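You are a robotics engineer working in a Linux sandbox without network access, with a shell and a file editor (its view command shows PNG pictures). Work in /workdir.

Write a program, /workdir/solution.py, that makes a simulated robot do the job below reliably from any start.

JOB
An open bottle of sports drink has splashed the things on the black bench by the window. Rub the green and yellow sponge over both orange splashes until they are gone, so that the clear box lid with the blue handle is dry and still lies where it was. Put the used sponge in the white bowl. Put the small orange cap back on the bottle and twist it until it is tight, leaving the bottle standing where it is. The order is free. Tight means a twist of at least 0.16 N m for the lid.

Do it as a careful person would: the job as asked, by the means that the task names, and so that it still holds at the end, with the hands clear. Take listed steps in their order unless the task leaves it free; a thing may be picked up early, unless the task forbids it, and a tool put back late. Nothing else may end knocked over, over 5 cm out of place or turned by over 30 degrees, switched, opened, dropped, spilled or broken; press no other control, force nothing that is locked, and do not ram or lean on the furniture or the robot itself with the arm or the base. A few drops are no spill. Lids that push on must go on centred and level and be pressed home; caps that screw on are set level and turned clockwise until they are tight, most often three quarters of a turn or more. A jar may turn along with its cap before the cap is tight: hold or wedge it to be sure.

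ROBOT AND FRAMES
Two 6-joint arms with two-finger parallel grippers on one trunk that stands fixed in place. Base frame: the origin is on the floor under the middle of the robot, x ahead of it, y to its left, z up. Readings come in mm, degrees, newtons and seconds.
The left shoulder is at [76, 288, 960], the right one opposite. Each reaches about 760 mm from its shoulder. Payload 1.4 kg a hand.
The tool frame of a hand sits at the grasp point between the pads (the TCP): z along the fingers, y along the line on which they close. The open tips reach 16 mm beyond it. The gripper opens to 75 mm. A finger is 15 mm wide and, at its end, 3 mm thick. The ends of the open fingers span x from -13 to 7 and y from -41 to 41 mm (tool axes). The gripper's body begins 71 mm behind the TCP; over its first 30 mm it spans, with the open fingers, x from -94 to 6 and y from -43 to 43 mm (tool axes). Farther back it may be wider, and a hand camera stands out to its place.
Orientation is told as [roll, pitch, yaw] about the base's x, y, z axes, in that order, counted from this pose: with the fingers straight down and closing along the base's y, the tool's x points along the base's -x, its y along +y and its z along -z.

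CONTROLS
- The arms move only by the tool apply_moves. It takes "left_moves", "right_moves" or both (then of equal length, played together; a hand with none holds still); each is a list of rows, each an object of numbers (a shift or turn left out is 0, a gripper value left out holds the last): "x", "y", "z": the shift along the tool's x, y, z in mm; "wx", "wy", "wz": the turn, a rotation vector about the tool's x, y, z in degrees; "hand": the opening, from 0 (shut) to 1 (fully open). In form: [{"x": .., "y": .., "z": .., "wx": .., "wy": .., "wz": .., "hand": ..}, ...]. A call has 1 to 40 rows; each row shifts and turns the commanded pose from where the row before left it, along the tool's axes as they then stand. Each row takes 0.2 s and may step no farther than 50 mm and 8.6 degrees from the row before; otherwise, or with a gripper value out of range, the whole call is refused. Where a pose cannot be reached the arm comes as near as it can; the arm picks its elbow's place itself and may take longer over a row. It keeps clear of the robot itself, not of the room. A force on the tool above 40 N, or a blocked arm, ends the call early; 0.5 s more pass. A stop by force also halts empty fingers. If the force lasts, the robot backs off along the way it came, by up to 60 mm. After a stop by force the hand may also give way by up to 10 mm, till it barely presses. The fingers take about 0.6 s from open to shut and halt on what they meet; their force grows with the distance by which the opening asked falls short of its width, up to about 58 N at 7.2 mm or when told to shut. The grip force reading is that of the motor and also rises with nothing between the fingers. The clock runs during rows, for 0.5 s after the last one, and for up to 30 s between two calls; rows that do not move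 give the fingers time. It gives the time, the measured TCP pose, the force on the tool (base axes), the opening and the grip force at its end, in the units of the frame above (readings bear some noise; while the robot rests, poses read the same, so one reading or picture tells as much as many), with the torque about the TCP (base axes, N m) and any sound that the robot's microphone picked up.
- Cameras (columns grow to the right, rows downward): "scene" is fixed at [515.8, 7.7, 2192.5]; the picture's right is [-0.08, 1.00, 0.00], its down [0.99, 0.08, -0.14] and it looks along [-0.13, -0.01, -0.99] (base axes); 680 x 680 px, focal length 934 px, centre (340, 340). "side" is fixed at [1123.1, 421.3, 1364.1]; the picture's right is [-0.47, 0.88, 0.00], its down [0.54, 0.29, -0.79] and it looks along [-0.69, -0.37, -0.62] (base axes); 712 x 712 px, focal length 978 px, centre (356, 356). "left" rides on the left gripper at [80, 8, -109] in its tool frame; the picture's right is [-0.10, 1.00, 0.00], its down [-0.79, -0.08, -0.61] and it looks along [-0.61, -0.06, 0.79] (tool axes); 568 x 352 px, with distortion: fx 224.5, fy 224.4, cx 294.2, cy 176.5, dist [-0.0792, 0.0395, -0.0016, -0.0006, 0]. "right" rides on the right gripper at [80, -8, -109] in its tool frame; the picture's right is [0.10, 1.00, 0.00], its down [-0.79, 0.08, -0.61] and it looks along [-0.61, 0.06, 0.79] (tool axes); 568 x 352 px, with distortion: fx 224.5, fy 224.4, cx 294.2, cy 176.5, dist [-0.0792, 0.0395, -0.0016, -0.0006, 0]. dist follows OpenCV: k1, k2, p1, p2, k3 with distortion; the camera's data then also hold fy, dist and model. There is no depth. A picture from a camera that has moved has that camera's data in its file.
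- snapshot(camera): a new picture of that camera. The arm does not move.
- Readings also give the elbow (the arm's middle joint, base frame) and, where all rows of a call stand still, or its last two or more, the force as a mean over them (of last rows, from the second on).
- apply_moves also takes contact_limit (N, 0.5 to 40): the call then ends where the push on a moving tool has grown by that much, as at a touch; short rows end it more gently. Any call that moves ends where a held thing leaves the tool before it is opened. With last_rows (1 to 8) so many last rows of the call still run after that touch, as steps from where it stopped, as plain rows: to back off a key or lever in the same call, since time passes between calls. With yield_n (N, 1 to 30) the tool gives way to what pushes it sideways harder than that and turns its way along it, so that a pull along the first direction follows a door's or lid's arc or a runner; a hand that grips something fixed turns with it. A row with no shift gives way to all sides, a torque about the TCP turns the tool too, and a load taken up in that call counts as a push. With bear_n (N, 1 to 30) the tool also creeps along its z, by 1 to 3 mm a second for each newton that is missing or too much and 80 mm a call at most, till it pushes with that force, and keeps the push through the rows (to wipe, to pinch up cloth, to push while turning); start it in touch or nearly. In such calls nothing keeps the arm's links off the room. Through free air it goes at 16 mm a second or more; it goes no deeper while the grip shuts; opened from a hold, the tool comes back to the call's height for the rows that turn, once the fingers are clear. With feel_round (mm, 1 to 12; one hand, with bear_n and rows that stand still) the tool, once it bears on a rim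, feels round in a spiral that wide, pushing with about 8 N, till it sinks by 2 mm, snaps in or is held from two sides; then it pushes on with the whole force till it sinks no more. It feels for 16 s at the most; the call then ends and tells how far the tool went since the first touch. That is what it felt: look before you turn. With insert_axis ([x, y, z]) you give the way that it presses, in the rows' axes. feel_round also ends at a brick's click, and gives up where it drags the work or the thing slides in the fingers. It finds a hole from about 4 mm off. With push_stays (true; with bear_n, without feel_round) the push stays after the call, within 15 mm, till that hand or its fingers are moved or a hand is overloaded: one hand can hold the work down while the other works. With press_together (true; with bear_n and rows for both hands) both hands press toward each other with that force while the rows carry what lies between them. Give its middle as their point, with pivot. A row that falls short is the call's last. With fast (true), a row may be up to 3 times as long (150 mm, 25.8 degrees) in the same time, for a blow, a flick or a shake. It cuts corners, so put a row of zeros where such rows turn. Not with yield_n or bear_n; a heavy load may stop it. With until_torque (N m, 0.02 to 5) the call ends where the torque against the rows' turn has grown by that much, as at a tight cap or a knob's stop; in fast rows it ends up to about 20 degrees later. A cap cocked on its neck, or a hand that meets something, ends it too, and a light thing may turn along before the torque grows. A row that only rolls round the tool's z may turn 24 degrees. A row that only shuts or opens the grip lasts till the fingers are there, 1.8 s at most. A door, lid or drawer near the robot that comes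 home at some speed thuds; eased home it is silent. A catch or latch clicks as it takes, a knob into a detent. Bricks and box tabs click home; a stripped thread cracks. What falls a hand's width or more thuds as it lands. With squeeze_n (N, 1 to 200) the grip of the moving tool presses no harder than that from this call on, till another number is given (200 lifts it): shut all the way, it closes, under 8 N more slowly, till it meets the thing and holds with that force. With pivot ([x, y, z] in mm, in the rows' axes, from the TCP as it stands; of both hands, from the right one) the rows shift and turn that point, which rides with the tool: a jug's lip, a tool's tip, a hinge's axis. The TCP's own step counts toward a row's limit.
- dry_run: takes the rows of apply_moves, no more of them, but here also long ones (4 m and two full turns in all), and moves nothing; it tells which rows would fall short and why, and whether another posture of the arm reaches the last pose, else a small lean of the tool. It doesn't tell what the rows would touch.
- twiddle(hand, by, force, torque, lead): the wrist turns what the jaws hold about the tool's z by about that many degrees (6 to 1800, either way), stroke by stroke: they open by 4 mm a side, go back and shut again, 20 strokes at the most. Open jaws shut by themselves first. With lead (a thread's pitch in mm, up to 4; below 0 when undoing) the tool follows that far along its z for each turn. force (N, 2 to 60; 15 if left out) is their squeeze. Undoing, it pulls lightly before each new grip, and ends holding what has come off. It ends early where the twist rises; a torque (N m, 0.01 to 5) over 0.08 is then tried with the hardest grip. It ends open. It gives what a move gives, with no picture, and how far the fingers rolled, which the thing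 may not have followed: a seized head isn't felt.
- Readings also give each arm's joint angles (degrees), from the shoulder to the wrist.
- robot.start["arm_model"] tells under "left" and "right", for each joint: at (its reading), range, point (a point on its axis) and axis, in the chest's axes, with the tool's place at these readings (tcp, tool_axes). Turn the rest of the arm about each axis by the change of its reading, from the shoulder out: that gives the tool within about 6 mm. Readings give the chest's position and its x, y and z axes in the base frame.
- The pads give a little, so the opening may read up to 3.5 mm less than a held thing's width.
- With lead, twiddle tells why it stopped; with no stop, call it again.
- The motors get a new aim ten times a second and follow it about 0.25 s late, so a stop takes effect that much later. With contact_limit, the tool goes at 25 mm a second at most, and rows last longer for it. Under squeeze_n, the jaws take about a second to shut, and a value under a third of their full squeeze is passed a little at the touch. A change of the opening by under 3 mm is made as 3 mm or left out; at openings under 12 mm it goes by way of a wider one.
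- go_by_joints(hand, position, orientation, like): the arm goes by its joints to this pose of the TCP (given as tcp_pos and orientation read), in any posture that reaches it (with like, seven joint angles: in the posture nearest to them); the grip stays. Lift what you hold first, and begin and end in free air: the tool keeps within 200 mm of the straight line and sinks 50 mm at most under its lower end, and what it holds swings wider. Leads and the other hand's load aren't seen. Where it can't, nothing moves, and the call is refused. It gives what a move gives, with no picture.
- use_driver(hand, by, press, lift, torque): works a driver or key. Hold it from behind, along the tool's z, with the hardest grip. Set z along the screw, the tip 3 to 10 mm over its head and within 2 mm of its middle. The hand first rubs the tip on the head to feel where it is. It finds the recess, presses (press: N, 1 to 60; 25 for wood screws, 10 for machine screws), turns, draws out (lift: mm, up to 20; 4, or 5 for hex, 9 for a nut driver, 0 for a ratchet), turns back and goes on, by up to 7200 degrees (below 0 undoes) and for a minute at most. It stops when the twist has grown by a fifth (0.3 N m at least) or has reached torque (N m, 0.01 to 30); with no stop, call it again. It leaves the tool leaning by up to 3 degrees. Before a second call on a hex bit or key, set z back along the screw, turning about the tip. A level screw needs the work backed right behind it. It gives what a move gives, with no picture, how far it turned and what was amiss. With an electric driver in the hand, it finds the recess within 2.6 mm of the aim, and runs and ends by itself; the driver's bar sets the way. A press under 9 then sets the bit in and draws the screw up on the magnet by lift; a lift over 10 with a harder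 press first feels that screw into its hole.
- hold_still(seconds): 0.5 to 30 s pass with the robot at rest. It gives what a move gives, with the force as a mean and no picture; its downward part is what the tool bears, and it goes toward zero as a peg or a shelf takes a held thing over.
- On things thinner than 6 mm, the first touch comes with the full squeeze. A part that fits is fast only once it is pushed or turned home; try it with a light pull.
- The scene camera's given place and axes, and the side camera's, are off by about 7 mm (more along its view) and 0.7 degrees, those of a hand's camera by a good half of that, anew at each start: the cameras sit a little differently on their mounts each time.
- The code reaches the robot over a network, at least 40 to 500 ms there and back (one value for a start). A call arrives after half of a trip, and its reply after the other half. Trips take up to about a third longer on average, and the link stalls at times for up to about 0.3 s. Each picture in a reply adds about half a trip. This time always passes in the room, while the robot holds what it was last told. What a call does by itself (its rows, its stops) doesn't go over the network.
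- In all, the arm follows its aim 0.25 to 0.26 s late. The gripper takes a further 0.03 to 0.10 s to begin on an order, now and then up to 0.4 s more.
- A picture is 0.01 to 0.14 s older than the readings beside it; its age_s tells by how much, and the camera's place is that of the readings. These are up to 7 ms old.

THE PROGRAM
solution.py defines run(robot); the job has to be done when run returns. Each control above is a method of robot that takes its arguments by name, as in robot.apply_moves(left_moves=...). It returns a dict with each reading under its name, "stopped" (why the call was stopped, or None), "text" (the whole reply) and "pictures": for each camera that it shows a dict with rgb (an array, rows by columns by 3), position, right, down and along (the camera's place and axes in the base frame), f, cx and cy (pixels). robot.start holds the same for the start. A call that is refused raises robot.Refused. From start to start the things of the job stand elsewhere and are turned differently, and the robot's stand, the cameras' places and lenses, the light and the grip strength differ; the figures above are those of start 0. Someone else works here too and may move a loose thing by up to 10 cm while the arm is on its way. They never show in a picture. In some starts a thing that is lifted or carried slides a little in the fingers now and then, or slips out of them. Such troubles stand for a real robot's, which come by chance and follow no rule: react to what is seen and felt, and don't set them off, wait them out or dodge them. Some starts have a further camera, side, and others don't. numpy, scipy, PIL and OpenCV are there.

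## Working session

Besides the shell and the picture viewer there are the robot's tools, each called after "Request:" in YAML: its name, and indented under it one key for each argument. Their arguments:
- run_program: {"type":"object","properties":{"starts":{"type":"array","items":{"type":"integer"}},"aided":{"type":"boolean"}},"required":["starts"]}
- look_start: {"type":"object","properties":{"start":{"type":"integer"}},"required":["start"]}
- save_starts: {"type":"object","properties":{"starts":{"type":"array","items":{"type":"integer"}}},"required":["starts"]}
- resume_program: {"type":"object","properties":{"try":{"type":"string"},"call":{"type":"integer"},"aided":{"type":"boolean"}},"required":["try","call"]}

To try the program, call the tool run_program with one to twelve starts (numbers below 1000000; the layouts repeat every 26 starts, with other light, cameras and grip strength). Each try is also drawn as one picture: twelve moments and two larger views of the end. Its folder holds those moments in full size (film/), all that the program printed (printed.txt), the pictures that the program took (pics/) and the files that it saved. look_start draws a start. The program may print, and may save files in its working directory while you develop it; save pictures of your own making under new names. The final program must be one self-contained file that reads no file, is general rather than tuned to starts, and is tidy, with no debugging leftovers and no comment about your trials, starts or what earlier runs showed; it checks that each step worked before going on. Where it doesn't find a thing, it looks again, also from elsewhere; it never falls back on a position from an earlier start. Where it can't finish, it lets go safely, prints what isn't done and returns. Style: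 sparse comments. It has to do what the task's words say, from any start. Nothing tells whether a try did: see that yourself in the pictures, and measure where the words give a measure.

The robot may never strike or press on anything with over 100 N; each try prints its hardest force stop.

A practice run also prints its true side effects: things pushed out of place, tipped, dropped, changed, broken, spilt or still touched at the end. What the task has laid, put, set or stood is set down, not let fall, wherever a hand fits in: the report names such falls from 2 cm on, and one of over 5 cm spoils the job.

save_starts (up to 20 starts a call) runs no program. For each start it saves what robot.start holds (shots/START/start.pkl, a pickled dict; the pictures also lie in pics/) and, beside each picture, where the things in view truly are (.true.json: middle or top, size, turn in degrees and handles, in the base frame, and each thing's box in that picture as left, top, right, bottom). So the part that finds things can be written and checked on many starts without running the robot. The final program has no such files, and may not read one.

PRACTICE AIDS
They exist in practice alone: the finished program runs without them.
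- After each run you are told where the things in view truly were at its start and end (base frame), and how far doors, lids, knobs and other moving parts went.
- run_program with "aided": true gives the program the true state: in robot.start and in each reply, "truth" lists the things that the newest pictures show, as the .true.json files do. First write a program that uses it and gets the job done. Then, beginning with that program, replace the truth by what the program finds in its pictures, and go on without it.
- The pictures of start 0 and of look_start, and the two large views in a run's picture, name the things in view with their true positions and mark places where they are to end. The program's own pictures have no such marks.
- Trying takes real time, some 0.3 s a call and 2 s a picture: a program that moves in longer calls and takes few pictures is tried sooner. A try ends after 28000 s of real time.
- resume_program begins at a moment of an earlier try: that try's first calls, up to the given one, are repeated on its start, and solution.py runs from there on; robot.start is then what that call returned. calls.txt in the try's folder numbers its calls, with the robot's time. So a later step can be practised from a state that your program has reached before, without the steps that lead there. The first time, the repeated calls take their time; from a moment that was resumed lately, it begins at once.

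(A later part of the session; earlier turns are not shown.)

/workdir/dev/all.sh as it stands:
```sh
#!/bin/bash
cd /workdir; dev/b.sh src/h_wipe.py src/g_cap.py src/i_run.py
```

```bash
cd /workdir && cat dev/b.sh dev/dbg.py dev/replay.py dev/fault.py dev/faults.txt; grep -n "P(\|#DEV" src/g_cap.py src/i_run.py | cut -c1-260; cat dev/sum.py | head -60
```

```text
#!/bin/bash
cd /workdir; dev/build.sh src/a_geo.py dev/dbg.py src/b_vis.py src/c_map.py src/d_arm.py src/e_room.py src/f_see.py "$@"
import pickle,glob,time
np.set_printoptions(linewidth=200,suppress=True)
LOG=open('log.txt','w')
RESUME=None
def P(*a): print(*a,file=LOG); LOG.flush()
def records(d):
    f=open(f'/workdir/runs/{d}/rec.pkl','rb'); out=[]
    while True:
        try: out.append(pickle.load(f))
        except EOFError: break
    for n,k,r in out:
        for c,p in r['pictures'].items():
            if 'png' in p: p['rgb']=cv2.imdecode(p['png'],1)
    if 'rgb' not in out[0][2]['pictures']['scene']:
        files=[x for x in sorted(glob.glob(f'/workdir/runs/{d}/pics/*.png')) if '/000_' not in x]
        for c,p in out[0][2]['pictures'].items(): p['rgb']=cv2.imread(f'/workdir/runs/{d}/pics/000_{c}.png')[...,::-1]
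        for n,k,r in out[1:]:
            for c,p in r['pictures'].items(): p['rgb']=cv2.imread(files.pop(0))[...,::-1]
    return out
class Spy:
    def __init__(s,robot):
        s.r=robot; s.Refused=getattr(robot,'Refused',RuntimeError); s.truth={}; s.n=0; s.watch=[]; s.arms=[]
        s.old=records(RESUME[0])[:RESUME[1]+1] if RESUME else []
        s.start=s.old[0][2] if s.old else robot.start
        s.rec=open('rec.pkl','wb'); s.see(s.start); s.keep('start',{},s.start)
    def keep(s,name,k,r):
        r=dict(r); r['pictures']={c:{**{a:b for a,b in p.items() if a!='rgb'},'png':cv2.imencode('.png',np.asarray(p['rgb'],np.uint8))[1]} for c,p in r.get('pictures',{}).items()}
        pickle.dump((name,k,r),s.rec); s.rec.flush()
    def see(s,r):
        for t in r.get('truth') or []: s.truth[t['name']]=t
    def __getattr__(s,name):
        def call(**k):
            s.n+=1
            if s.n<len(s.old):
                while name=='snapshot' and s.old[s.n][0]!=name:
                    s.see(s.old[s.n][2]); s.keep(*s.old[s.n]); s.last=s.old[s.n][2]
                    for a in s.arms: a.note(s.last)
                    s.n+=1
                if name!='snapshot' and s.old[s.n][0]=='snapshot':
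                    s.n-=1; return s.last
                r=s.old[s.n][2]
                if name!='snapshot': s.last=r
            else: r=getattr(s.r,name)(**k)
            s.see(r); s.keep(name,k,r)
            if name=='snapshot': P(f'#{s.n} snap',k['camera'])
            else:
                h=k.get('hand') or ('left' if 'left_moves' in k else 'right')
                opts={a:(np.round(b,2).tolist() if isinstance(b,(list,float)) else b) for a,b in k.items() if not a.endswith('_moves')}
                n=len(k.get(h+'_moves',[]))
                extra=[l for l in r['text'].split('\n') if not l.startswith(('left_','right_','chest','time')) and 'joints allow' not in l]
                tr=[(*t['centre'],t.get('yaw'),t.get('tilt')) for t in [s.truth.get(n) for n in s.watch] if t]
                tr=' '.join('('+','.join('%g'%x for x in t if x is not None)+')' for t in tr)
                f=lambda v:'['+' '.join('%g'%x for x in v)+']'
                if h+'_tcp_pos' in r:
                    P(f'#{s.n}',name if name!='apply_moves' else '',h[0],n,opts or '','t%.0f'%r['time'],f(r[h+'_tcp_pos']),f(r[h+'_orientation']),'F',f(r[h+'_contact_force']),'M',f(r[h+'_wrist_torque']),'op',r[h+'_opening'],r[h+'_grasp_force'],'STOP '+str(r['stopped']) if r['stopped'] else '',tr,extra or '')
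            return r
        return call
    def t(s,name): 
        t=s.truth.get(name); return t and (t.get('centre'),t.get('yaw'))
import os,sys
os.chdir('/workdir/dev')
def replay(run,patch=None,src=None,upto=10**9):
    s=open(src or f'/workdir/runs/{run}/solution.py').read().replace('RESUME=None',f'RESUME=({run!r},{upto})').replace("open('rec.pkl','wb')","open('/dev/null','wb')").replace("s.keep('start',{},s.start)","s.keep=lambda *a:None")
    g={}; exec(s,g)
    if patch: patch(g)
    class End(BaseException): pass
    class Dummy:
        Refused=RuntimeError
        def __getattr__(s,n): raise End()
    try: g['run'](Dummy())
    except End: pass
    return g


import os
def pick_fault():
    for f in open('/workdir/dev/faults.txt').read().split():
        try:
            os.close(os.open('/workdir/dev/taken/' + f, os.O_CREAT | os.O_EXCL)); return f
        except FileExistsError: pass
FAULT = pick_fault(); P('FAULT', FAULT); FIRED = []
def slip(hand):
    FIRED.append(1); P('FAULT fired')
    back = SPONGE_PINCH if hand.held == 'sponge' else 0
    hand.arm.grip(75 if hand.held == 'sponge' else 45); hand.arm.grip(back)
def after(cls, name, when, do):
    old = getattr(cls, name); count = []
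    def new(s, *a, **k):
        r = old(s, *a, **k); count.append(1)
        if not FIRED and when(s, len(count)): do(s)
        return r
    setattr(cls, name, new)
def before(cls, name, do):
    old = getattr(cls, name)
    def new(s, *a, **k):
        if not FIRED: do(s)
        return old(s, *a, **k)
    setattr(cls, name, new)
kind = (FAULT or '-')[0]
if kind == 'a': after(Wiper, 'stroke', lambda s, n: n == 1, lambda s: slip(s.hand))
if kind == 'b': after(Hand, 'carry', lambda s, n: n == 1, slip)
if kind == 'c':
    def mid(s):
        h = s.hand; T = h.arm.T @ h.grip; B = h.where('bowl')
        h.carry(pose([*(0.42 * T + 0.58 * B)[:2, 3], BENCH + 70], T[:3, :3])); slip(h)
    before(Wiper, 'lay_in_bowl', mid)
if kind == 'd': after(Hand, 'pick', lambda s, n: s.held == 'cap', lambda s: (s.arm.move(shifted(s.arm.T, 100 * UP)), slip(s)))
if kind == 'e': after(Capper, 'find_neck', lambda s, n: True, lambda s: (s.arm.move(s.aim([-40, 50, 35])), slip(s.hand)))
if kind == 'f':
    def crowd(s):
        FIRED.append(1); h = s.hand; h.look_around('cap', 'bowl')
        for _ in range(2):
            d = (h.where('cap') - h.where('bowl'))[:3, 3]
            if np.linalg.norm(d) < 118: break
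            path = h.shove_path(unit(d)); P('FAULT crowd', np.linalg.norm(d).round(), path is not None)
            if path is None: break
            h.arm.travel(path[0], opening=0); del h.survey.places['bowl']; h.arm.move(path[1], step=4); h.arm.move(path[0], step=8)
            h.go_to(*OUTLOOKS[0], opening=75); h.look_around('cap', 'bowl')
    before(Capper, 'work', crowd)
if kind == 'g':
    old_into = Wiper.into_bowl
    Wiper.into_bowl = lambda s, hand, grip: None if hand is s.left else old_into(s, hand, grip)
if kind == 'h':
    def above(s):
        h = s.hand; h.carry(shifted(h.where('bowl') @ s.into_bowl(h, h.grip), 60 * UP)); slip(h)
    before(Wiper, 'lay_in_bowl', above)
if kind == 'i':
    def rim(s):
        h = s.hand; T = h.arm.T @ h.grip; B = h.where('bowl')
        h.carry(pose([*(B[:2, 3] + 70 * unit((T - B)[:2, 3])), BENCH + 66], T[:3, :3])); slip(h)
    before(Wiper, 'lay_in_bowl', rim)
if kind == 'j':
    def edge(s):
        h = s.hand; h.carry(s.on_lid(-20, 165 * np.sign(lanes_over(s.wet)[0]), 25)); slip(h)
    before(Wiper, 'wipe', edge)
if kind in 'def': Wiper.work = lambda s: None
if kind in 'abcghij': Capper.work = lambda s: None
b c1 h1 h2 i1 i2 j c2
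src/g_cap.py:39:            P('grasp', merit, yaw, tilt)
src/g_cap.py:47:            P('relay', merit, None if spot is None else spot[:2, 3])
src/g_cap.py:88:        P('   sight', round(cap.quality, 2), round(pivot, 1), ring.good, np.round(eye + away * ray - expected[:3, 3], 1), np.round((ring.T - self.neck)[:2, 3], 1))
src/g_cap.py:99:        P('   bear', np.round(self.offset, 1))
src/g_cap.py:128:        P('   start', np.round(self.offset, 1))
src/g_cap.py:130:        P('   hooked', np.round(self.offset, 1))
src/g_cap.py:146:            P('SEAT', _, np.round(self.offset, 1))
src/g_cap.py:182:        P('TORQUES', round(idle, 2), round(drag, 2), np.round(felt, 2).tolist())
src/g_cap.py:200:        P('recentre', round(cap.quality, 2), np.round((cap.T - self.neck)[:2, 3], 1), round(tone, 2))
src/g_cap.py:229:            P('STROKE', round(self.total), round(twist, 2))
src/i_run.py:11:            P('TROUBLE', repr(trouble))
src/i_run.py:31:    robot = Spy(robot)  #DEV
src/i_run.py:33:    robot.arms = [left.arm, right.arm]; robot.watch = ['sponge', 'plastic bowl']  #DEV
src/i_run.py:42:    robot.watch = ['lid', 'orange sports drink bottle']  #DEV
src/i_run.py:50:    robot.snapshot(camera='scene')  #DEV
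import pickle,json,numpy as np
for s in range(40):
    d=pickle.load(open(f'shots/{s}/start.pkl','rb'))
    th={}
    for c in d['pictures']:
        for t in json.load(open(f'shots/{s}/pics/000_{c}.true.json'))['things']: th[t['name']]=t
    print(s,list(d['pictures']),'L',d['left_tcp_pos'],'R',d['right_tcp_pos'],'chest',d['chest position'],d['chest axes'][0])
    for n,t in th.items():
        print('    ',n,t['centre'],t.get('size'),t.get('yaw'),t.get('foot_top_z'),t.get('corners'),t.get('top_z'))
```

```bash
cd /workdir && cp -r src old/src_v3 && dev/all.sh && md5sum solution.py && grep -c "Spy" solution.py && ls runs | cut -c1-3 | uniq -c | tail -12
```

```text
1562 solution.py
cd9eba095200681845235d50a3762824  solution.py
2
      6 031
     12 032
      6 033
      8 034
      8 035
      8 036
      8 037
      8 038
      8 039
     10 040
     10 041
     10 042
```

Request:
run_program:
  starts: [686305,686331,686357]
  aided: true

```text
start 686305: the program ran to its end; ended at 360 s after 243 calls; force stops 0; side effects: none; picture: runs/043_start686305/film.png
truly, at the start (base frame, mm): sponge middle [439.0, 28.0, 456.0]; plastic bowl middle [452.0, -124.0, 463.0], turned 172.0 degrees; orange sports drink bottle middle [406.0, -277.0, 546.0], turned -30.0 degrees; lid middle [480.0, -250.0, 447.0], turned 90.0 degrees; bench box carry handle middle [433.0, 280.0, 458.0], turned to -0.0 degrees (shut 0.0, open 92.0); box lid middle [420.0, 280.0, 447.0], turned 90.0 degrees
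truly, at the end (base frame, mm): sponge middle [453.0, -122.0, 463.0]; plastic bowl middle [452.0, -124.0, 463.0], turned 172.0 degrees; orange sports drink bottle middle [406.0, -279.0, 546.0], turned -43.0 degrees; lid middle [406.0, -279.0, 650.0], turned -73.0 degrees; bench box carry handle middle [433.0, 280.0, 458.0], turned to -0.0 degrees (shut 0.0, open 92.0); box lid middle [420.0, 280.0, 447.0], turned 90.0 degrees
truly, parts that move: bench box carry handle turns from 0 (shut) to 92 (open) degrees: -0 at the start, -0 to -0 on the way, -0 at the end; bench box left latch turns from 0 (shut) to 150 (open) degrees: 148 at the start, 148 to 148 on the way, 148 at the end; bench box right latch turns from 0 (shut) to 150 (open) degrees: 148 at the start, 148 to 148 on the way, 148 at the end
The lid is dry.
The sponge is in the bowl.
The cap is on, turned by 284 degrees and twisted with 0.23 N m.

start 686331: the program ran to its end; ended at 328 s after 228 calls; force stops 0; side effects: none; picture: runs/043_start686331/film.png
truly, at the start (base frame, mm): sponge middle [439.0, 28.0, 456.0]; plastic bowl middle [452.0, -124.0, 463.0], turned 172.0 degrees; orange sports drink bottle middle [406.0, -277.0, 546.0], turned -30.0 degrees; lid middle [480.0, -250.0, 447.0], turned 90.0 degrees
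truly, at the end (base frame, mm): sponge middle [457.0, -131.0, 463.0]; plastic bowl middle [457.0, -130.0, 463.0], turned 173.0 degrees; orange sports drink bottle middle [407.0, -277.0, 546.0], turned -33.0 degrees; lid middle [407.0, -277.0, 650.0], turned -85.0 degrees; bench box right latch middle [247.0, 600.0, 559.0], turned to 148.0 degrees (shut 0.0, open 150.0); bench box carry handle middle [433.0, 280.0, 458.0], turned to -0.0 degrees (shut 0.0, open 92.0); box lid middle [420.0, 280.0, 447.0], turned 90.0 degrees; storage box middle [420.0, 600.0, 520.0], turned 180.0 degrees
truly, parts that move: bench box carry handle turns from 0 (shut) to 92 (open) degrees: -0 at the start, -0 to -0 on the way, -0 at the end; bench box right latch turns from 0 (shut) to 150 (open) degrees: 148 at the start, 148 to 148 on the way, 148 at the end; bench box left latch turns from 0 (shut) to 150 (open) degrees: 148 at the start, 148 to 148 on the way, 148 at the end
The lid is dry.
The sponge is in the bowl.
The cap is on, turned by 308 degrees and twisted with 0.23 N m.

start 686357: the program ran to its end; ended at 365 s after 249 calls; force stops 0; side effects: none; picture: runs/043_start686357/film.png
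truly, at the start (base frame, mm): sponge middle [439.0, 28.0, 456.0]; plastic bowl middle [452.0, -124.0, 463.0], turned 172.0 degrees; orange sports drink bottle middle [406.0, -277.0, 546.0], turned -30.0 degrees; bench box carry handle middle [433.0, 280.0, 458.0], turned to -0.0 degrees (shut 0.0, open 92.0); box lid middle [420.0, 280.0, 447.0], turned 90.0 degrees; lid middle [480.0, -250.0, 447.0], turned 90.0 degrees
truly, at the end (base frame, mm): sponge middle [453.0, -124.0, 463.0]; plastic bowl middle [452.0, -124.0, 463.0], turned 173.0 degrees; orange sports drink bottle middle [405.0, -278.0, 546.0], turned -35.0 degrees; lid middle [405.0, -278.0, 650.0], turned -117.0 degrees; bench box right latch middle [247.0, 600.0, 559.0], turned to 148.0 degrees (shut 0.0, open 150.0); bench box carry handle middle [433.0, 280.0, 458.0], turned to -0.0 degrees (shut 0.0, open 92.0); box lid middle [420.0, 280.0, 447.0], turned 90.0 degrees; storage box middle [420.0, 600.0, 520.0], turned 180.0 degrees
truly, parts that move: bench box carry handle turns from 0 (shut) to 92 (open) degrees: -0 at the start, -0 to -0 on the way, -0 at the end; bench box right latch turns from 0 (shut) to 150 (open) degrees: 148 at the start, 148 to 148 on the way, 148 at the end; bench box left latch turns from 0 (shut) to 150 (open) degrees: 148 at the start, 148 to 148 on the way, 148 at the end
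The lid is dry.
The sponge is in the bowl.
The cap is on, turned by 331 degrees and twisted with 0.25 N m.
```

```bash
cd /workdir && for s in 686357; do awk '/^grasp/{p=1} p' runs/043_start$s/log.txt | cut -c1-250 | head -130; done
```

```text
grasp left [ 7. 45.  0.  0.] 14 14
#21  l 17  t34 [430.2 22.9 775.1] [3.4 -47.5 7.3] F [-0.6 1.4 1.4] M [-0.05 0.06 -0.05] op 75.0 0.1  (439,28,456) (452,-124,463,172,0) 
#22  l 10  t36 [429 22.2 568.5] [3.3 -47.7 7.3] F [-1.4 2.1 3.4] M [0.04 0.02 0] op 75.0 0.2  (439,28,456) (452,-124,463,172,0) 
#23 snap left
    pred bowl 0.54 13 19 [-1.2 -1.2 -0.6 -0.6 -2.2  7. ]
    cand bowl 0.64 0.67 [ 476. -128.] False
    cand bowl 0.47 0.19 [460. 140.] False
    pred sponge 1.0 29 29 [-0.5  0.4  0.4 -6.9 -3.8 10. ]
    pred cap 0.0 0 0 [0. 0. 0. 0. 0. 0.]
    cand cap 0.51 0.52 [467. 192.] False
    cand cap 0.45 0.48 [476. 166.] False
    pred lid 0.28 11 13 [-0.1 -0.   0.3 -0.9 -1.8  3.6]
    cand lid 0.45 0.26 [476. 246.] False
    cand lid 0.39 0.48 [395. 243.] False
    pred bottle 0.0 0 0 [0. 0. 0. 0. 0. 0.]
#24  l 6  t38 [425.9 20.6 504] [1.8 -48.3 8.5] F [-0.7 2.2 3.7] M [0 0.06 -0.02] op 75.0 0.1  (439,28,456) (452,-124,463,172,0) 
#25 snap left
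    pred bowl 0.62 15 24 [-0.  -0.1  0.1 -1.7 -1.7 -0.4]
    pred sponge 0.96 46 48 [ 0.3  0.4  0.2 -6.1 -3.2  1.4]
    pred cap 0.0 0 0 [0. 0. 0. 0. 0. 0.]
    cand cap 0.51 0.78 [473. 195.] False
    cand cap 0.4 0.28 [548. 128.] False
    pred lid 0.28 11 14 [ 0.6 -0.  -0.3  0.5 -1.2  2.3]
    cand lid 0.5 0.22 [440. 183.] False
    cand lid 0.35 0.1 [440. 258.] False
    pred bottle 0.0 0 0 [0. 0. 0. 0. 0. 0.]
#26  l 5  t40 [423.4 17.2 501.9] [1.6 -48.8 8.7] F [-2.3 3.1 6] M [-0.04 0.05 0] op 75.0 0.2  (439,28,456) (452,-124,463,172,0) 
#27  l 2  t41 [422.2 20.2 501] [2 -48.7 8.6] F [-1.2 -0.4 2] M [-0.04 0.03 0] op 75.0 0.0  (439,28,456) (452,-124,463,172,0) 
#28  l 11  t44 [422.6 19.7 466.8] [1.8 -48.8 8.8] F [-2 2.3 4.3] M [-0.06 -0.03 -0.02] op 75.0 0.1  (439,28,456) (452,-124,463,172,0) 
#29  l 3  t45 [417.5 22.7 462.3] [2.9 -47.8 7.4] F [-2.2 1.7 7.9] M [-0.16 0.04 -0.13] op 74.8 0.0  (439,28,456) (452,-124,463,172,0) 
   feel [-5.2  2.8 -2. ]
#30  l 3  t46 [419.3 20.5 462.3] [2.8 -48.2 7.7] F [-4.1 0.9 8.8] M [0.03 0.02 -0.04] op 75.0 0.1  (439,28,456) (452,-124,463,172,0) 
   feel [-3.4  0.6 -2.2]
#31 snap left
  pick 0.86 [-0.   2.5  0.2 -7.8  2.7 -3.2]
#32  l 8  t49 [421.9 23.2 472.9] [2.4 -48.7 8.3] F [0.7 0.4 -3.1] M [0.02 0.05 0] op 75.0 0.1  (439,28,456) (452,-124,463,172,0) 
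#33  l 2  t50 [425.5 18.7 474.2] [0.9 -48.9 9.3] F [-0.6 0.1 2.5] M [0.01 -0.03 0.04] op 75.0 0.1  (439,28,456) (452,-124,463,172,0) 
#34  l 5  t51 [421.6 23.2 472.3] [2.1 -48.6 8.4] F [-0.5 0.7 2.2] M [-0.05 0.03 0] op 75.0 0.0  (439,28,456) (452,-124,463,172,0) 
#35  l 2  t52 [422 22 472.6] [2.3 -48.6 8.2] F [-1.9 0.7 2.6] M [-0.05 0.03 0.02] op 75.0 0.0  (439,28,456) (452,-124,463,172,0) 
#36  l 1 {'squeeze_n': 7.0} t54 [423.6 20.6 473.6] [1.7 -49.1 8.8] F [-1.1 2.3 2.4] M [-0.11 0.03 -0.09] op 51.5 5.0  (439,29,456) (452,-124,463,172,0) 
  grip [-1.4 -0.   0.9] 51.5
#37  l 6  t56 [424.3 21.6 493.2] [1.9 -49 8.6] F [1.3 -1.4 -3.7] M [-0.04 0.02 -0.01] op 48.2 4.6  (439,30,473) (452,-124,463,172,0) 
#38  l 6  t58 [424.4 22.1 578.1] [2.4 -48.8 8.1] F [0.5 -0.5 -2.9] M [-0.06 0 -0.04] op 48.2 4.7  (439,30,558) (452,-124,463,172,0) 
#39  l 13  t61 [371.5 299.6 565.1] [4.1 -43.9 0.6] F [1.2 -1.9 1.2] M [0.03 -0.04 0.07] op 48.2 4.3  (391,300,555) (452,-124,463,172,0) 
#40  l 5  t63 [377.1 299.7 507.3] [3.9 -44.6 0.8] F [0.4 -1.6 1.9] M [-0.01 0.01 0.03] op 48.2 4.6  (397,300,497) (452,-124,463,172,0) 
#41 snap left
#42 snap scene
    pred lid 0.5 20 25 [-1.   0.9 -0.2  0.9  3.1  2.2]
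    cand lid 0.53 0.35 [425. 192.] False
    cand lid 0.36 0.13 [356. 216.] False
    pred lid 0.9 53 59 [ 0.3  1.1  0.2  0.8  2.2 -3.6]
   lid fits [0.28, np.float64(0.86)]
   tone left [0.24 0.31 0.32 0.32] 0.46 108.0
   tone scene [0.37 0.43 0.43 0.43] 0.37 87.0
WET 1253 0 [-100. -112.]
#43  l 8  t66 [459.4 176 502.9] [3.5 -46.2 0.6] F [-0.9 0.6 4.4] M [-0.05 -0.06 -0.06] op 48.2 4.8  (476,181,490) (452,-124,463,172,0) 
#44 snap left
    pred bowl 0.04 1 2 [-0.   0.   0.  -0.  -0.  -0.1]
    cand bowl 0.39 0.2 [480.  56.] False
    cand bowl 0.37 0.1 [ 696. -124.] False
    pred cap 0.0 0 0 [0. 0. 0. 0. 0. 0.]
    cand cap 0.62 0.45 [455. 168.] False
    cand cap 0.33 0.3 [538.  74.] False
    pred lid 0.47 19 20 [ 0.3 -0.2  1.  -3.4 -1.8  2.3]
    cand lid 0.61 0.45 [410. 267.] True
    cand lid 0.43 0.3 [422. 171.] False
    pred bottle 0.0 0 0 [0. 0. 0. 0. 0. 0.]
#45  l 7  t68 [459.3 175.7 482.9] [3.4 -46.5 0.9] F [-0.8 0.2 3.3] M [0.01 0.05 -0.05] op 48.2 4.4  (476,181,470) (452,-124,463,172,0) 
#46  l 3  t69 [458.2 175.9 481] [3.9 -46.1 0.3] F [0.4 2.1 4.4] M [-0.07 -0.05 -0.07] op 48.4 5.2  (476,181,470) (452,-124,463,172,0) 
   feel [-0.7 -0.3  2.8]
#47  l 3  t70 [458.9 176.8 480.3] [3.9 -46.2 0.4] F [-0.1 0.5 4.9] M [-0.07 -0.05 -0.02] op 48.4 5.0  (476,181,469) (452,-124,463,172,0) 
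   feel [-0.   0.6  2.1]
#48  l 3  t71 [458.1 175.5 479.9] [3.7 -46.4 0.5] F [-0.9 0.3 5.6] M [0 0.02 -0.04] op 48.4 5.0  (476,181,469) (452,-124,463,172,0) 
   feel [-0.8 -0.7  1.7]
#49  l 22  t76 [348 180.4 479.7] [3.8 -46.8 0.3] F [3.5 0.3 4.6] M [-0.01 0.04 -0.06] op 48.4 5.2  (369,182,469) (452,-124,463,172,0) 
  stroke -100.0 55.0 1.7 [-54.9   0.6   2.8]
#50  l 7  t78 [346.7 180.3 508.2] [3.8 -46.6 0.3] F [0.6 1.3 -3.7] M [-0.02 0.03 -0.02] op 48.2 4.7  (364,181,493) (452,-124,463,172,0) 
#51  l 7  t80 [457.1 164.2 502.9] [3.5 -46.6 0.7] F [-1 -0.4 1.6] M [-0.04 -0.11 0.05] op 48.2 5.1  (473,167,489) (452,-124,463,172,0) 
#52 snap left
    pred bowl 0.04 1 3 [ 0.  -0.   0.   0.1  0.   0.3]
    cand bowl 0.37 0.13 [ 692. -128.] False
    cand bowl 0.33 0.11 [480.  56.] False
    pred cap 0.0 0 0 [0. 0. 0. 0. 0. 0.]
    cand cap 0.32 0.39 [548. 240.] False
    cand cap 0.32 0.33 [539.  60.] False
    pred lid 0.42 17 18 [ 0.3 -0.5  1.  -2.4  0.3  1.7]
    cand lid 0.59 0.42 [413. 270.] True
    cand lid 0.42 0.12 [422. 174.] False
    pred bottle 0.0 0 0 [0. 0. 0. 0. 0. 0.]
#53  l 7  t83 [459.7 163.2 483.4] [3.5 -46.7 0.8] F [-1.2 -0.4 3.7] M [-0.04 -0.04 0.05] op 48.2 4.3  (476,167,470) (452,-124,463,172,0) 
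#54  l 3  t84 [457.5 163 480.6] [3.5 -46.3 0.5] F [-1.1 1.2 5.9] M [-0.05 -0.11 -0.01] op 48.4 5.0  (475,167,469) (452,-124,463,172,0) 
   feel [-1.5 -0.9  2.1]
#55  l 3  t85 [458.7 163.5 479.8] [3.4 -46.4 0.7] F [-1.3 -1.1 5] M [-0.04 0.01 -0.01] op 48.4 5.4  (475,167,469) (452,-124,463,172,0) 
   feel [-0.3 -0.4  1.3]
#56  l 3  t86 [458.9 163.4 479.7] [3.4 -46.4 0.7] F [-1.3 -0.4 6] M [-0.04 -0.01 -0.01] op 48.4 5.5  (475,167,469) (452,-124,463,172,0) 
   feel [-0.1 -0.5  1.2]
#57  l 22  t92 [350.3 166.9 479.5] [3.3 -47.5 0.6] F [3.3 -0.1 3.8] M [0 0.02 -0.11] op 48.4 5.5  (372,169,469) (452,-124,463,172,0) 
  stroke -112.0 55.0 1.2 [-52.6  -0.7   2.3]
#58  l 7  t94 [348.3 166.3 505.9] [3.3 -47.1 0.5] F [-0.2 2.1 -4.8] M [0 0.07 -0.07] op 48.2 4.9  (365,167,490) (452,-124,463,172,0) 
#59  l 7  t95 [460.7 175.2 501.1] [3.7 -46.5 0.7] F [-1.8 -0.1 -2.8] M [-0.01 -0.05 0.09] op 48.2 4.5  (476,178,487) (452,-124,463,172,0) 
#60 snap left
    pred bowl 0.04 1 2 [ 0.  -0.1 -0.   0.1  0.   0.6]
    cand bowl 0.38 0.1 [ 688. -120.] False
    cand bowl 0.38 0.19 [476.  56.] False
    pred cap 0.0 0 0 [0. 0. 0. 0. 0. 0.]
    cand cap 0.34 0.33 [550. 250.] False
    cand cap 0.33 0.33 [540.  74.] False
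    pred lid 0.47 19 21 [ 0.3 -0.2  1.  -2.2  0.3  2.4]
    cand lid 0.62 0.47 [413. 270.] True
    cand lid 0.44 0.23 [422. 174.] False
    pred bottle 0.0 0 0 [0. 0. 0. 0. 0. 0.]
#61  l 7  t98 [460.7 175.3 482.3] [3.7 -46.6 0.5] F [-1.3 -0.6 3.7] M [0.02 0.02 0.02] op 48.4 4.5  (477,179,470) (452,-124,463,172,0) 
#62  l 3  t99 [457.9 175.1 480.2] [3.4 -46.3 0.6] F [-0.1 -0.4 3.9] M [0.02 0.04 -0.04] op 48.4 5.1  (476,179,469) (452,-124,463,172,0) 
   feel [-1.  -1.1  2. ]
#63  l 3  t100 [459.7 175.7 478.8] [3.5 -46.5 0.5] F [-2.3 -0.2 5.1] M [-0.09 -0.02 0] op 48.4 5.3  (476,179,469) (452,-124,463,172,0) 
   feel [ 0.8 -0.5  0.6]
#64  l 3  t101 [460.2 174.4 477.5] [3.5 -46.4 0.5] F [-2 0.7 7] M [-0.07 -0.04 -0.09] op 48.4 5.2  (477,179,469) (452,-124,463,172,0) 
   feel [ 1.3 -1.7 -0.7]
#65  l 3  t102 [460.3 175.2 477] [3.3 -46.6 0.9] F [-1.3 -0.1 5.9] M [-0.02 0.08 -0.07] op 48.4 5.4  (477,179,469) (452,-124,463,172,0) 
   feel [ 1.4 -0.9 -1.2]
#66  l 22  t108 [354.9 178.1 478.4] [2.6 -48 1.2] F [2.5 0.2 4.7] M [-0.04 0.03 -0.06] op 48.4 5.6  (377,180,469) (452,-124,463,172,0) 
  stroke -100.0 55.0 -1.2 [-47.4  -1.8   1.8]
#67  l 7  t110 [351.5 177.7 505.5] [2.6 -47.8 1.2] F [-0.2 1.1 -3.6] M [0.04 0.03 -0.02] op 48.2 4.7  (369,178,491) (452,-124,463,172,0) 
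#68  l 7  t112 [459.8 164.1 503.1] [3.1 -46.8 0.8] F [-1.9 -0.5 -3] M [-0.01 -0.09 0.09] op 48.2 5.0  (475,167,489) (452,-124,463,172,0) 
#69 snap left
    pred bowl 0.04 1 3 [ 0.  -0.1 -0.   0.1  0.   0.5]
    cand bowl 0.34 0.13 [ 696. -120.] False
    cand bowl 0.3 0.14 [480.  56.] False
    pred cap 0.0 0 0 [0. 0. 0. 0. 0. 0.]
    cand cap 0.32 0.31 [540.  60.] False
```

```bash
cd /workdir && for d in runs/04[013]_* runs/039_* runs/037_* runs/036_*; do echo "$d $(grep '^grasp' $d/log.txt | awk '{print $3,$4}' | tr '\n' '|') $(grep STROKE $d/log.txt | awk '{print $2}' | tr '\n' ' ') seat$(grep -c '^SEAT' $d/log.txt)"; done; sed -n 611,684p solution.py >/dev/null; grep -n "PRESS\b\|HOOK_TIP\|SEAT_DEPTH\|WRIST_ABOVE" src/g_cap.py | head -4; grep -n -A8 "^def straddle" src/e_room.py
```

```text
runs/040_start2083 [46. 30.|10 35|-40 15| 165 274 287  seat2
runs/040_start2126 [347. 45.|10 30|30 15| 165 259 272  seat2
runs/040_start2141 [ 7.|-30 0| 166 261 279 292  seat1
runs/040_start2163 [297. 30.|70 40|30 20| 165 269 282  seat2
runs/040_start2188 [346. 40.|[346. 35.|-40 20| 167 265 277  seat2
runs/040_start2218 [36. 25.|90 20| 165 268 280  seat2
runs/040_start2255 [273. 15.|0 20| 167 258 276  seat2
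runs/040_start2263 [ 7.|-30 20| 167 262 274  seat2
runs/040_start2300 [270. 40.|[272. 40.|-20 15| 166 262 274  seat2
runs/040_start2316 [345. 20.|-20 25|30 15| 167 270 282  seat2
runs/041_start3120 [10. 25.|-20 20| 160 257 271  seat2
runs/041_start3152 [ 8.|50 20| 161 269 281  seat2
runs/041_start3179 [27. 15.|-40 15| 164 266 278  seat2
runs/041_start3208 [338. 20.|40 20| 160 263 276  seat2
runs/041_start3235 [-1. 30.|0 15| 166 260 272  seat2
runs/041_start3265 [14. 25.|10 25|0 15| 164 260 272  seat2
runs/041_start3292 [17. 35.|0 15| 167 257 270  seat2
runs/041_start3323 [326. 25.|60 30|-10 15| 160 265 277  seat2
runs/041_start3351 [329. 25.|30 20| 166 268 281  seat2
runs/041_start3378 [352. 20.|-20 15| 165 269 281  seat1
runs/043_start686305 [ 7.|-30 0| 167 272 284  seat2
runs/043_start686331 [ 7.|-40 0| 161 295 308  seat1
runs/043_start686357 [ 7.|-30 0| 56 217 318 331  seat1
runs/039_start1042 [345. 20.|60 30|50 15| 160 264 284 297  seat2
runs/039_start1124 [ 8.|0 20| 168 270 288  seat2
runs/039_start1206 [339. 20.|40 20| 160 266 278  seat2
runs/039_start1329 [45. 30.|10 40|20 15| 167 270 283  seat4
runs/039_start1370 [287. 45.|-40 20| 165 261 273  seat2
runs/039_start1411 [27. 15.|-40 15| 168 257 270  seat2
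runs/039_start1452 [ 8.|-20 20| 164 258 270  seat2
runs/039_start1493 [-1. 30.|0 15| 164 261 274  seat2
runs/037_start284 [351. 20.|-20 15| 164 261 274  seat2
runs/037_start285 [351. 25.|-60 10| 167 261 274  seat1
runs/037_start286 [10. 25.|-20 20| 162 263 275  seat2
runs/037_start292 [ 9.|0 20| 166 268 280  seat2
runs/037_start298 [270. 40.|-20 15| 160 258 276  seat2
runs/037_start302 [ 17.|0 15| 167 258 271  seat2
runs/037_start304 [287. 45.|-40 20| 167 256 276  seat2
runs/037_start306 [346. 45.|10 30|30 15| 161 259 279  seat4
runs/036_start273 [354. 30.|0 15| 162 265 278  seat2
runs/036_start274 [-0. 30.|-10 20| 166 262 275  seat2
runs/036_start275 [14. 25.|[15. 25.|0 25|-30 15| 165 262 275  seat1
runs/036_start277 [358. 15.|-30 15| 38 199 258 270  seat2
runs/036_start279 [274. 15.|0 20| 162 259 272  seat2
runs/036_start281 [326. 25.|60 30|-10 15| 160 264 277  seat1
runs/036_start282 [ 6.|-20 20| 160 262 275  seat2
runs/036_start283 [329. 25.|30 20| 165 260 273  seat2
1:SEAT_DEPTH, HOOK_TIP = 6.5, 11.0
2:PRESS, TIGHT, WRIST_DRAG, TORQUE_NOISE = 30.0, 0.16, 0.08, 0.05
3:WRIST_ABOVE_CAP = 17.0
122:        self.arm.move(self.aim(start, tip=HOOK_TIP), step=3)
63:def straddle(thing, yaw, tilt, clear=2.0):
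64-    """The tool pose that has the pads beside a thing's middle and the fingertips just clear of the bench."""
65-    R = lean(yaw, tilt)
66-    pad = R @ [-2.5, 0, 10.8]
67-    return pose(thing[:3, 3] + [-pad[0], -pad[1], clear - (finger_end(1, 0) @ R[2]).min()], R)
68-
69-
70-def room_above(side, T, opening, things):
71-    """The least gap for the arm on its way down to T."""
```

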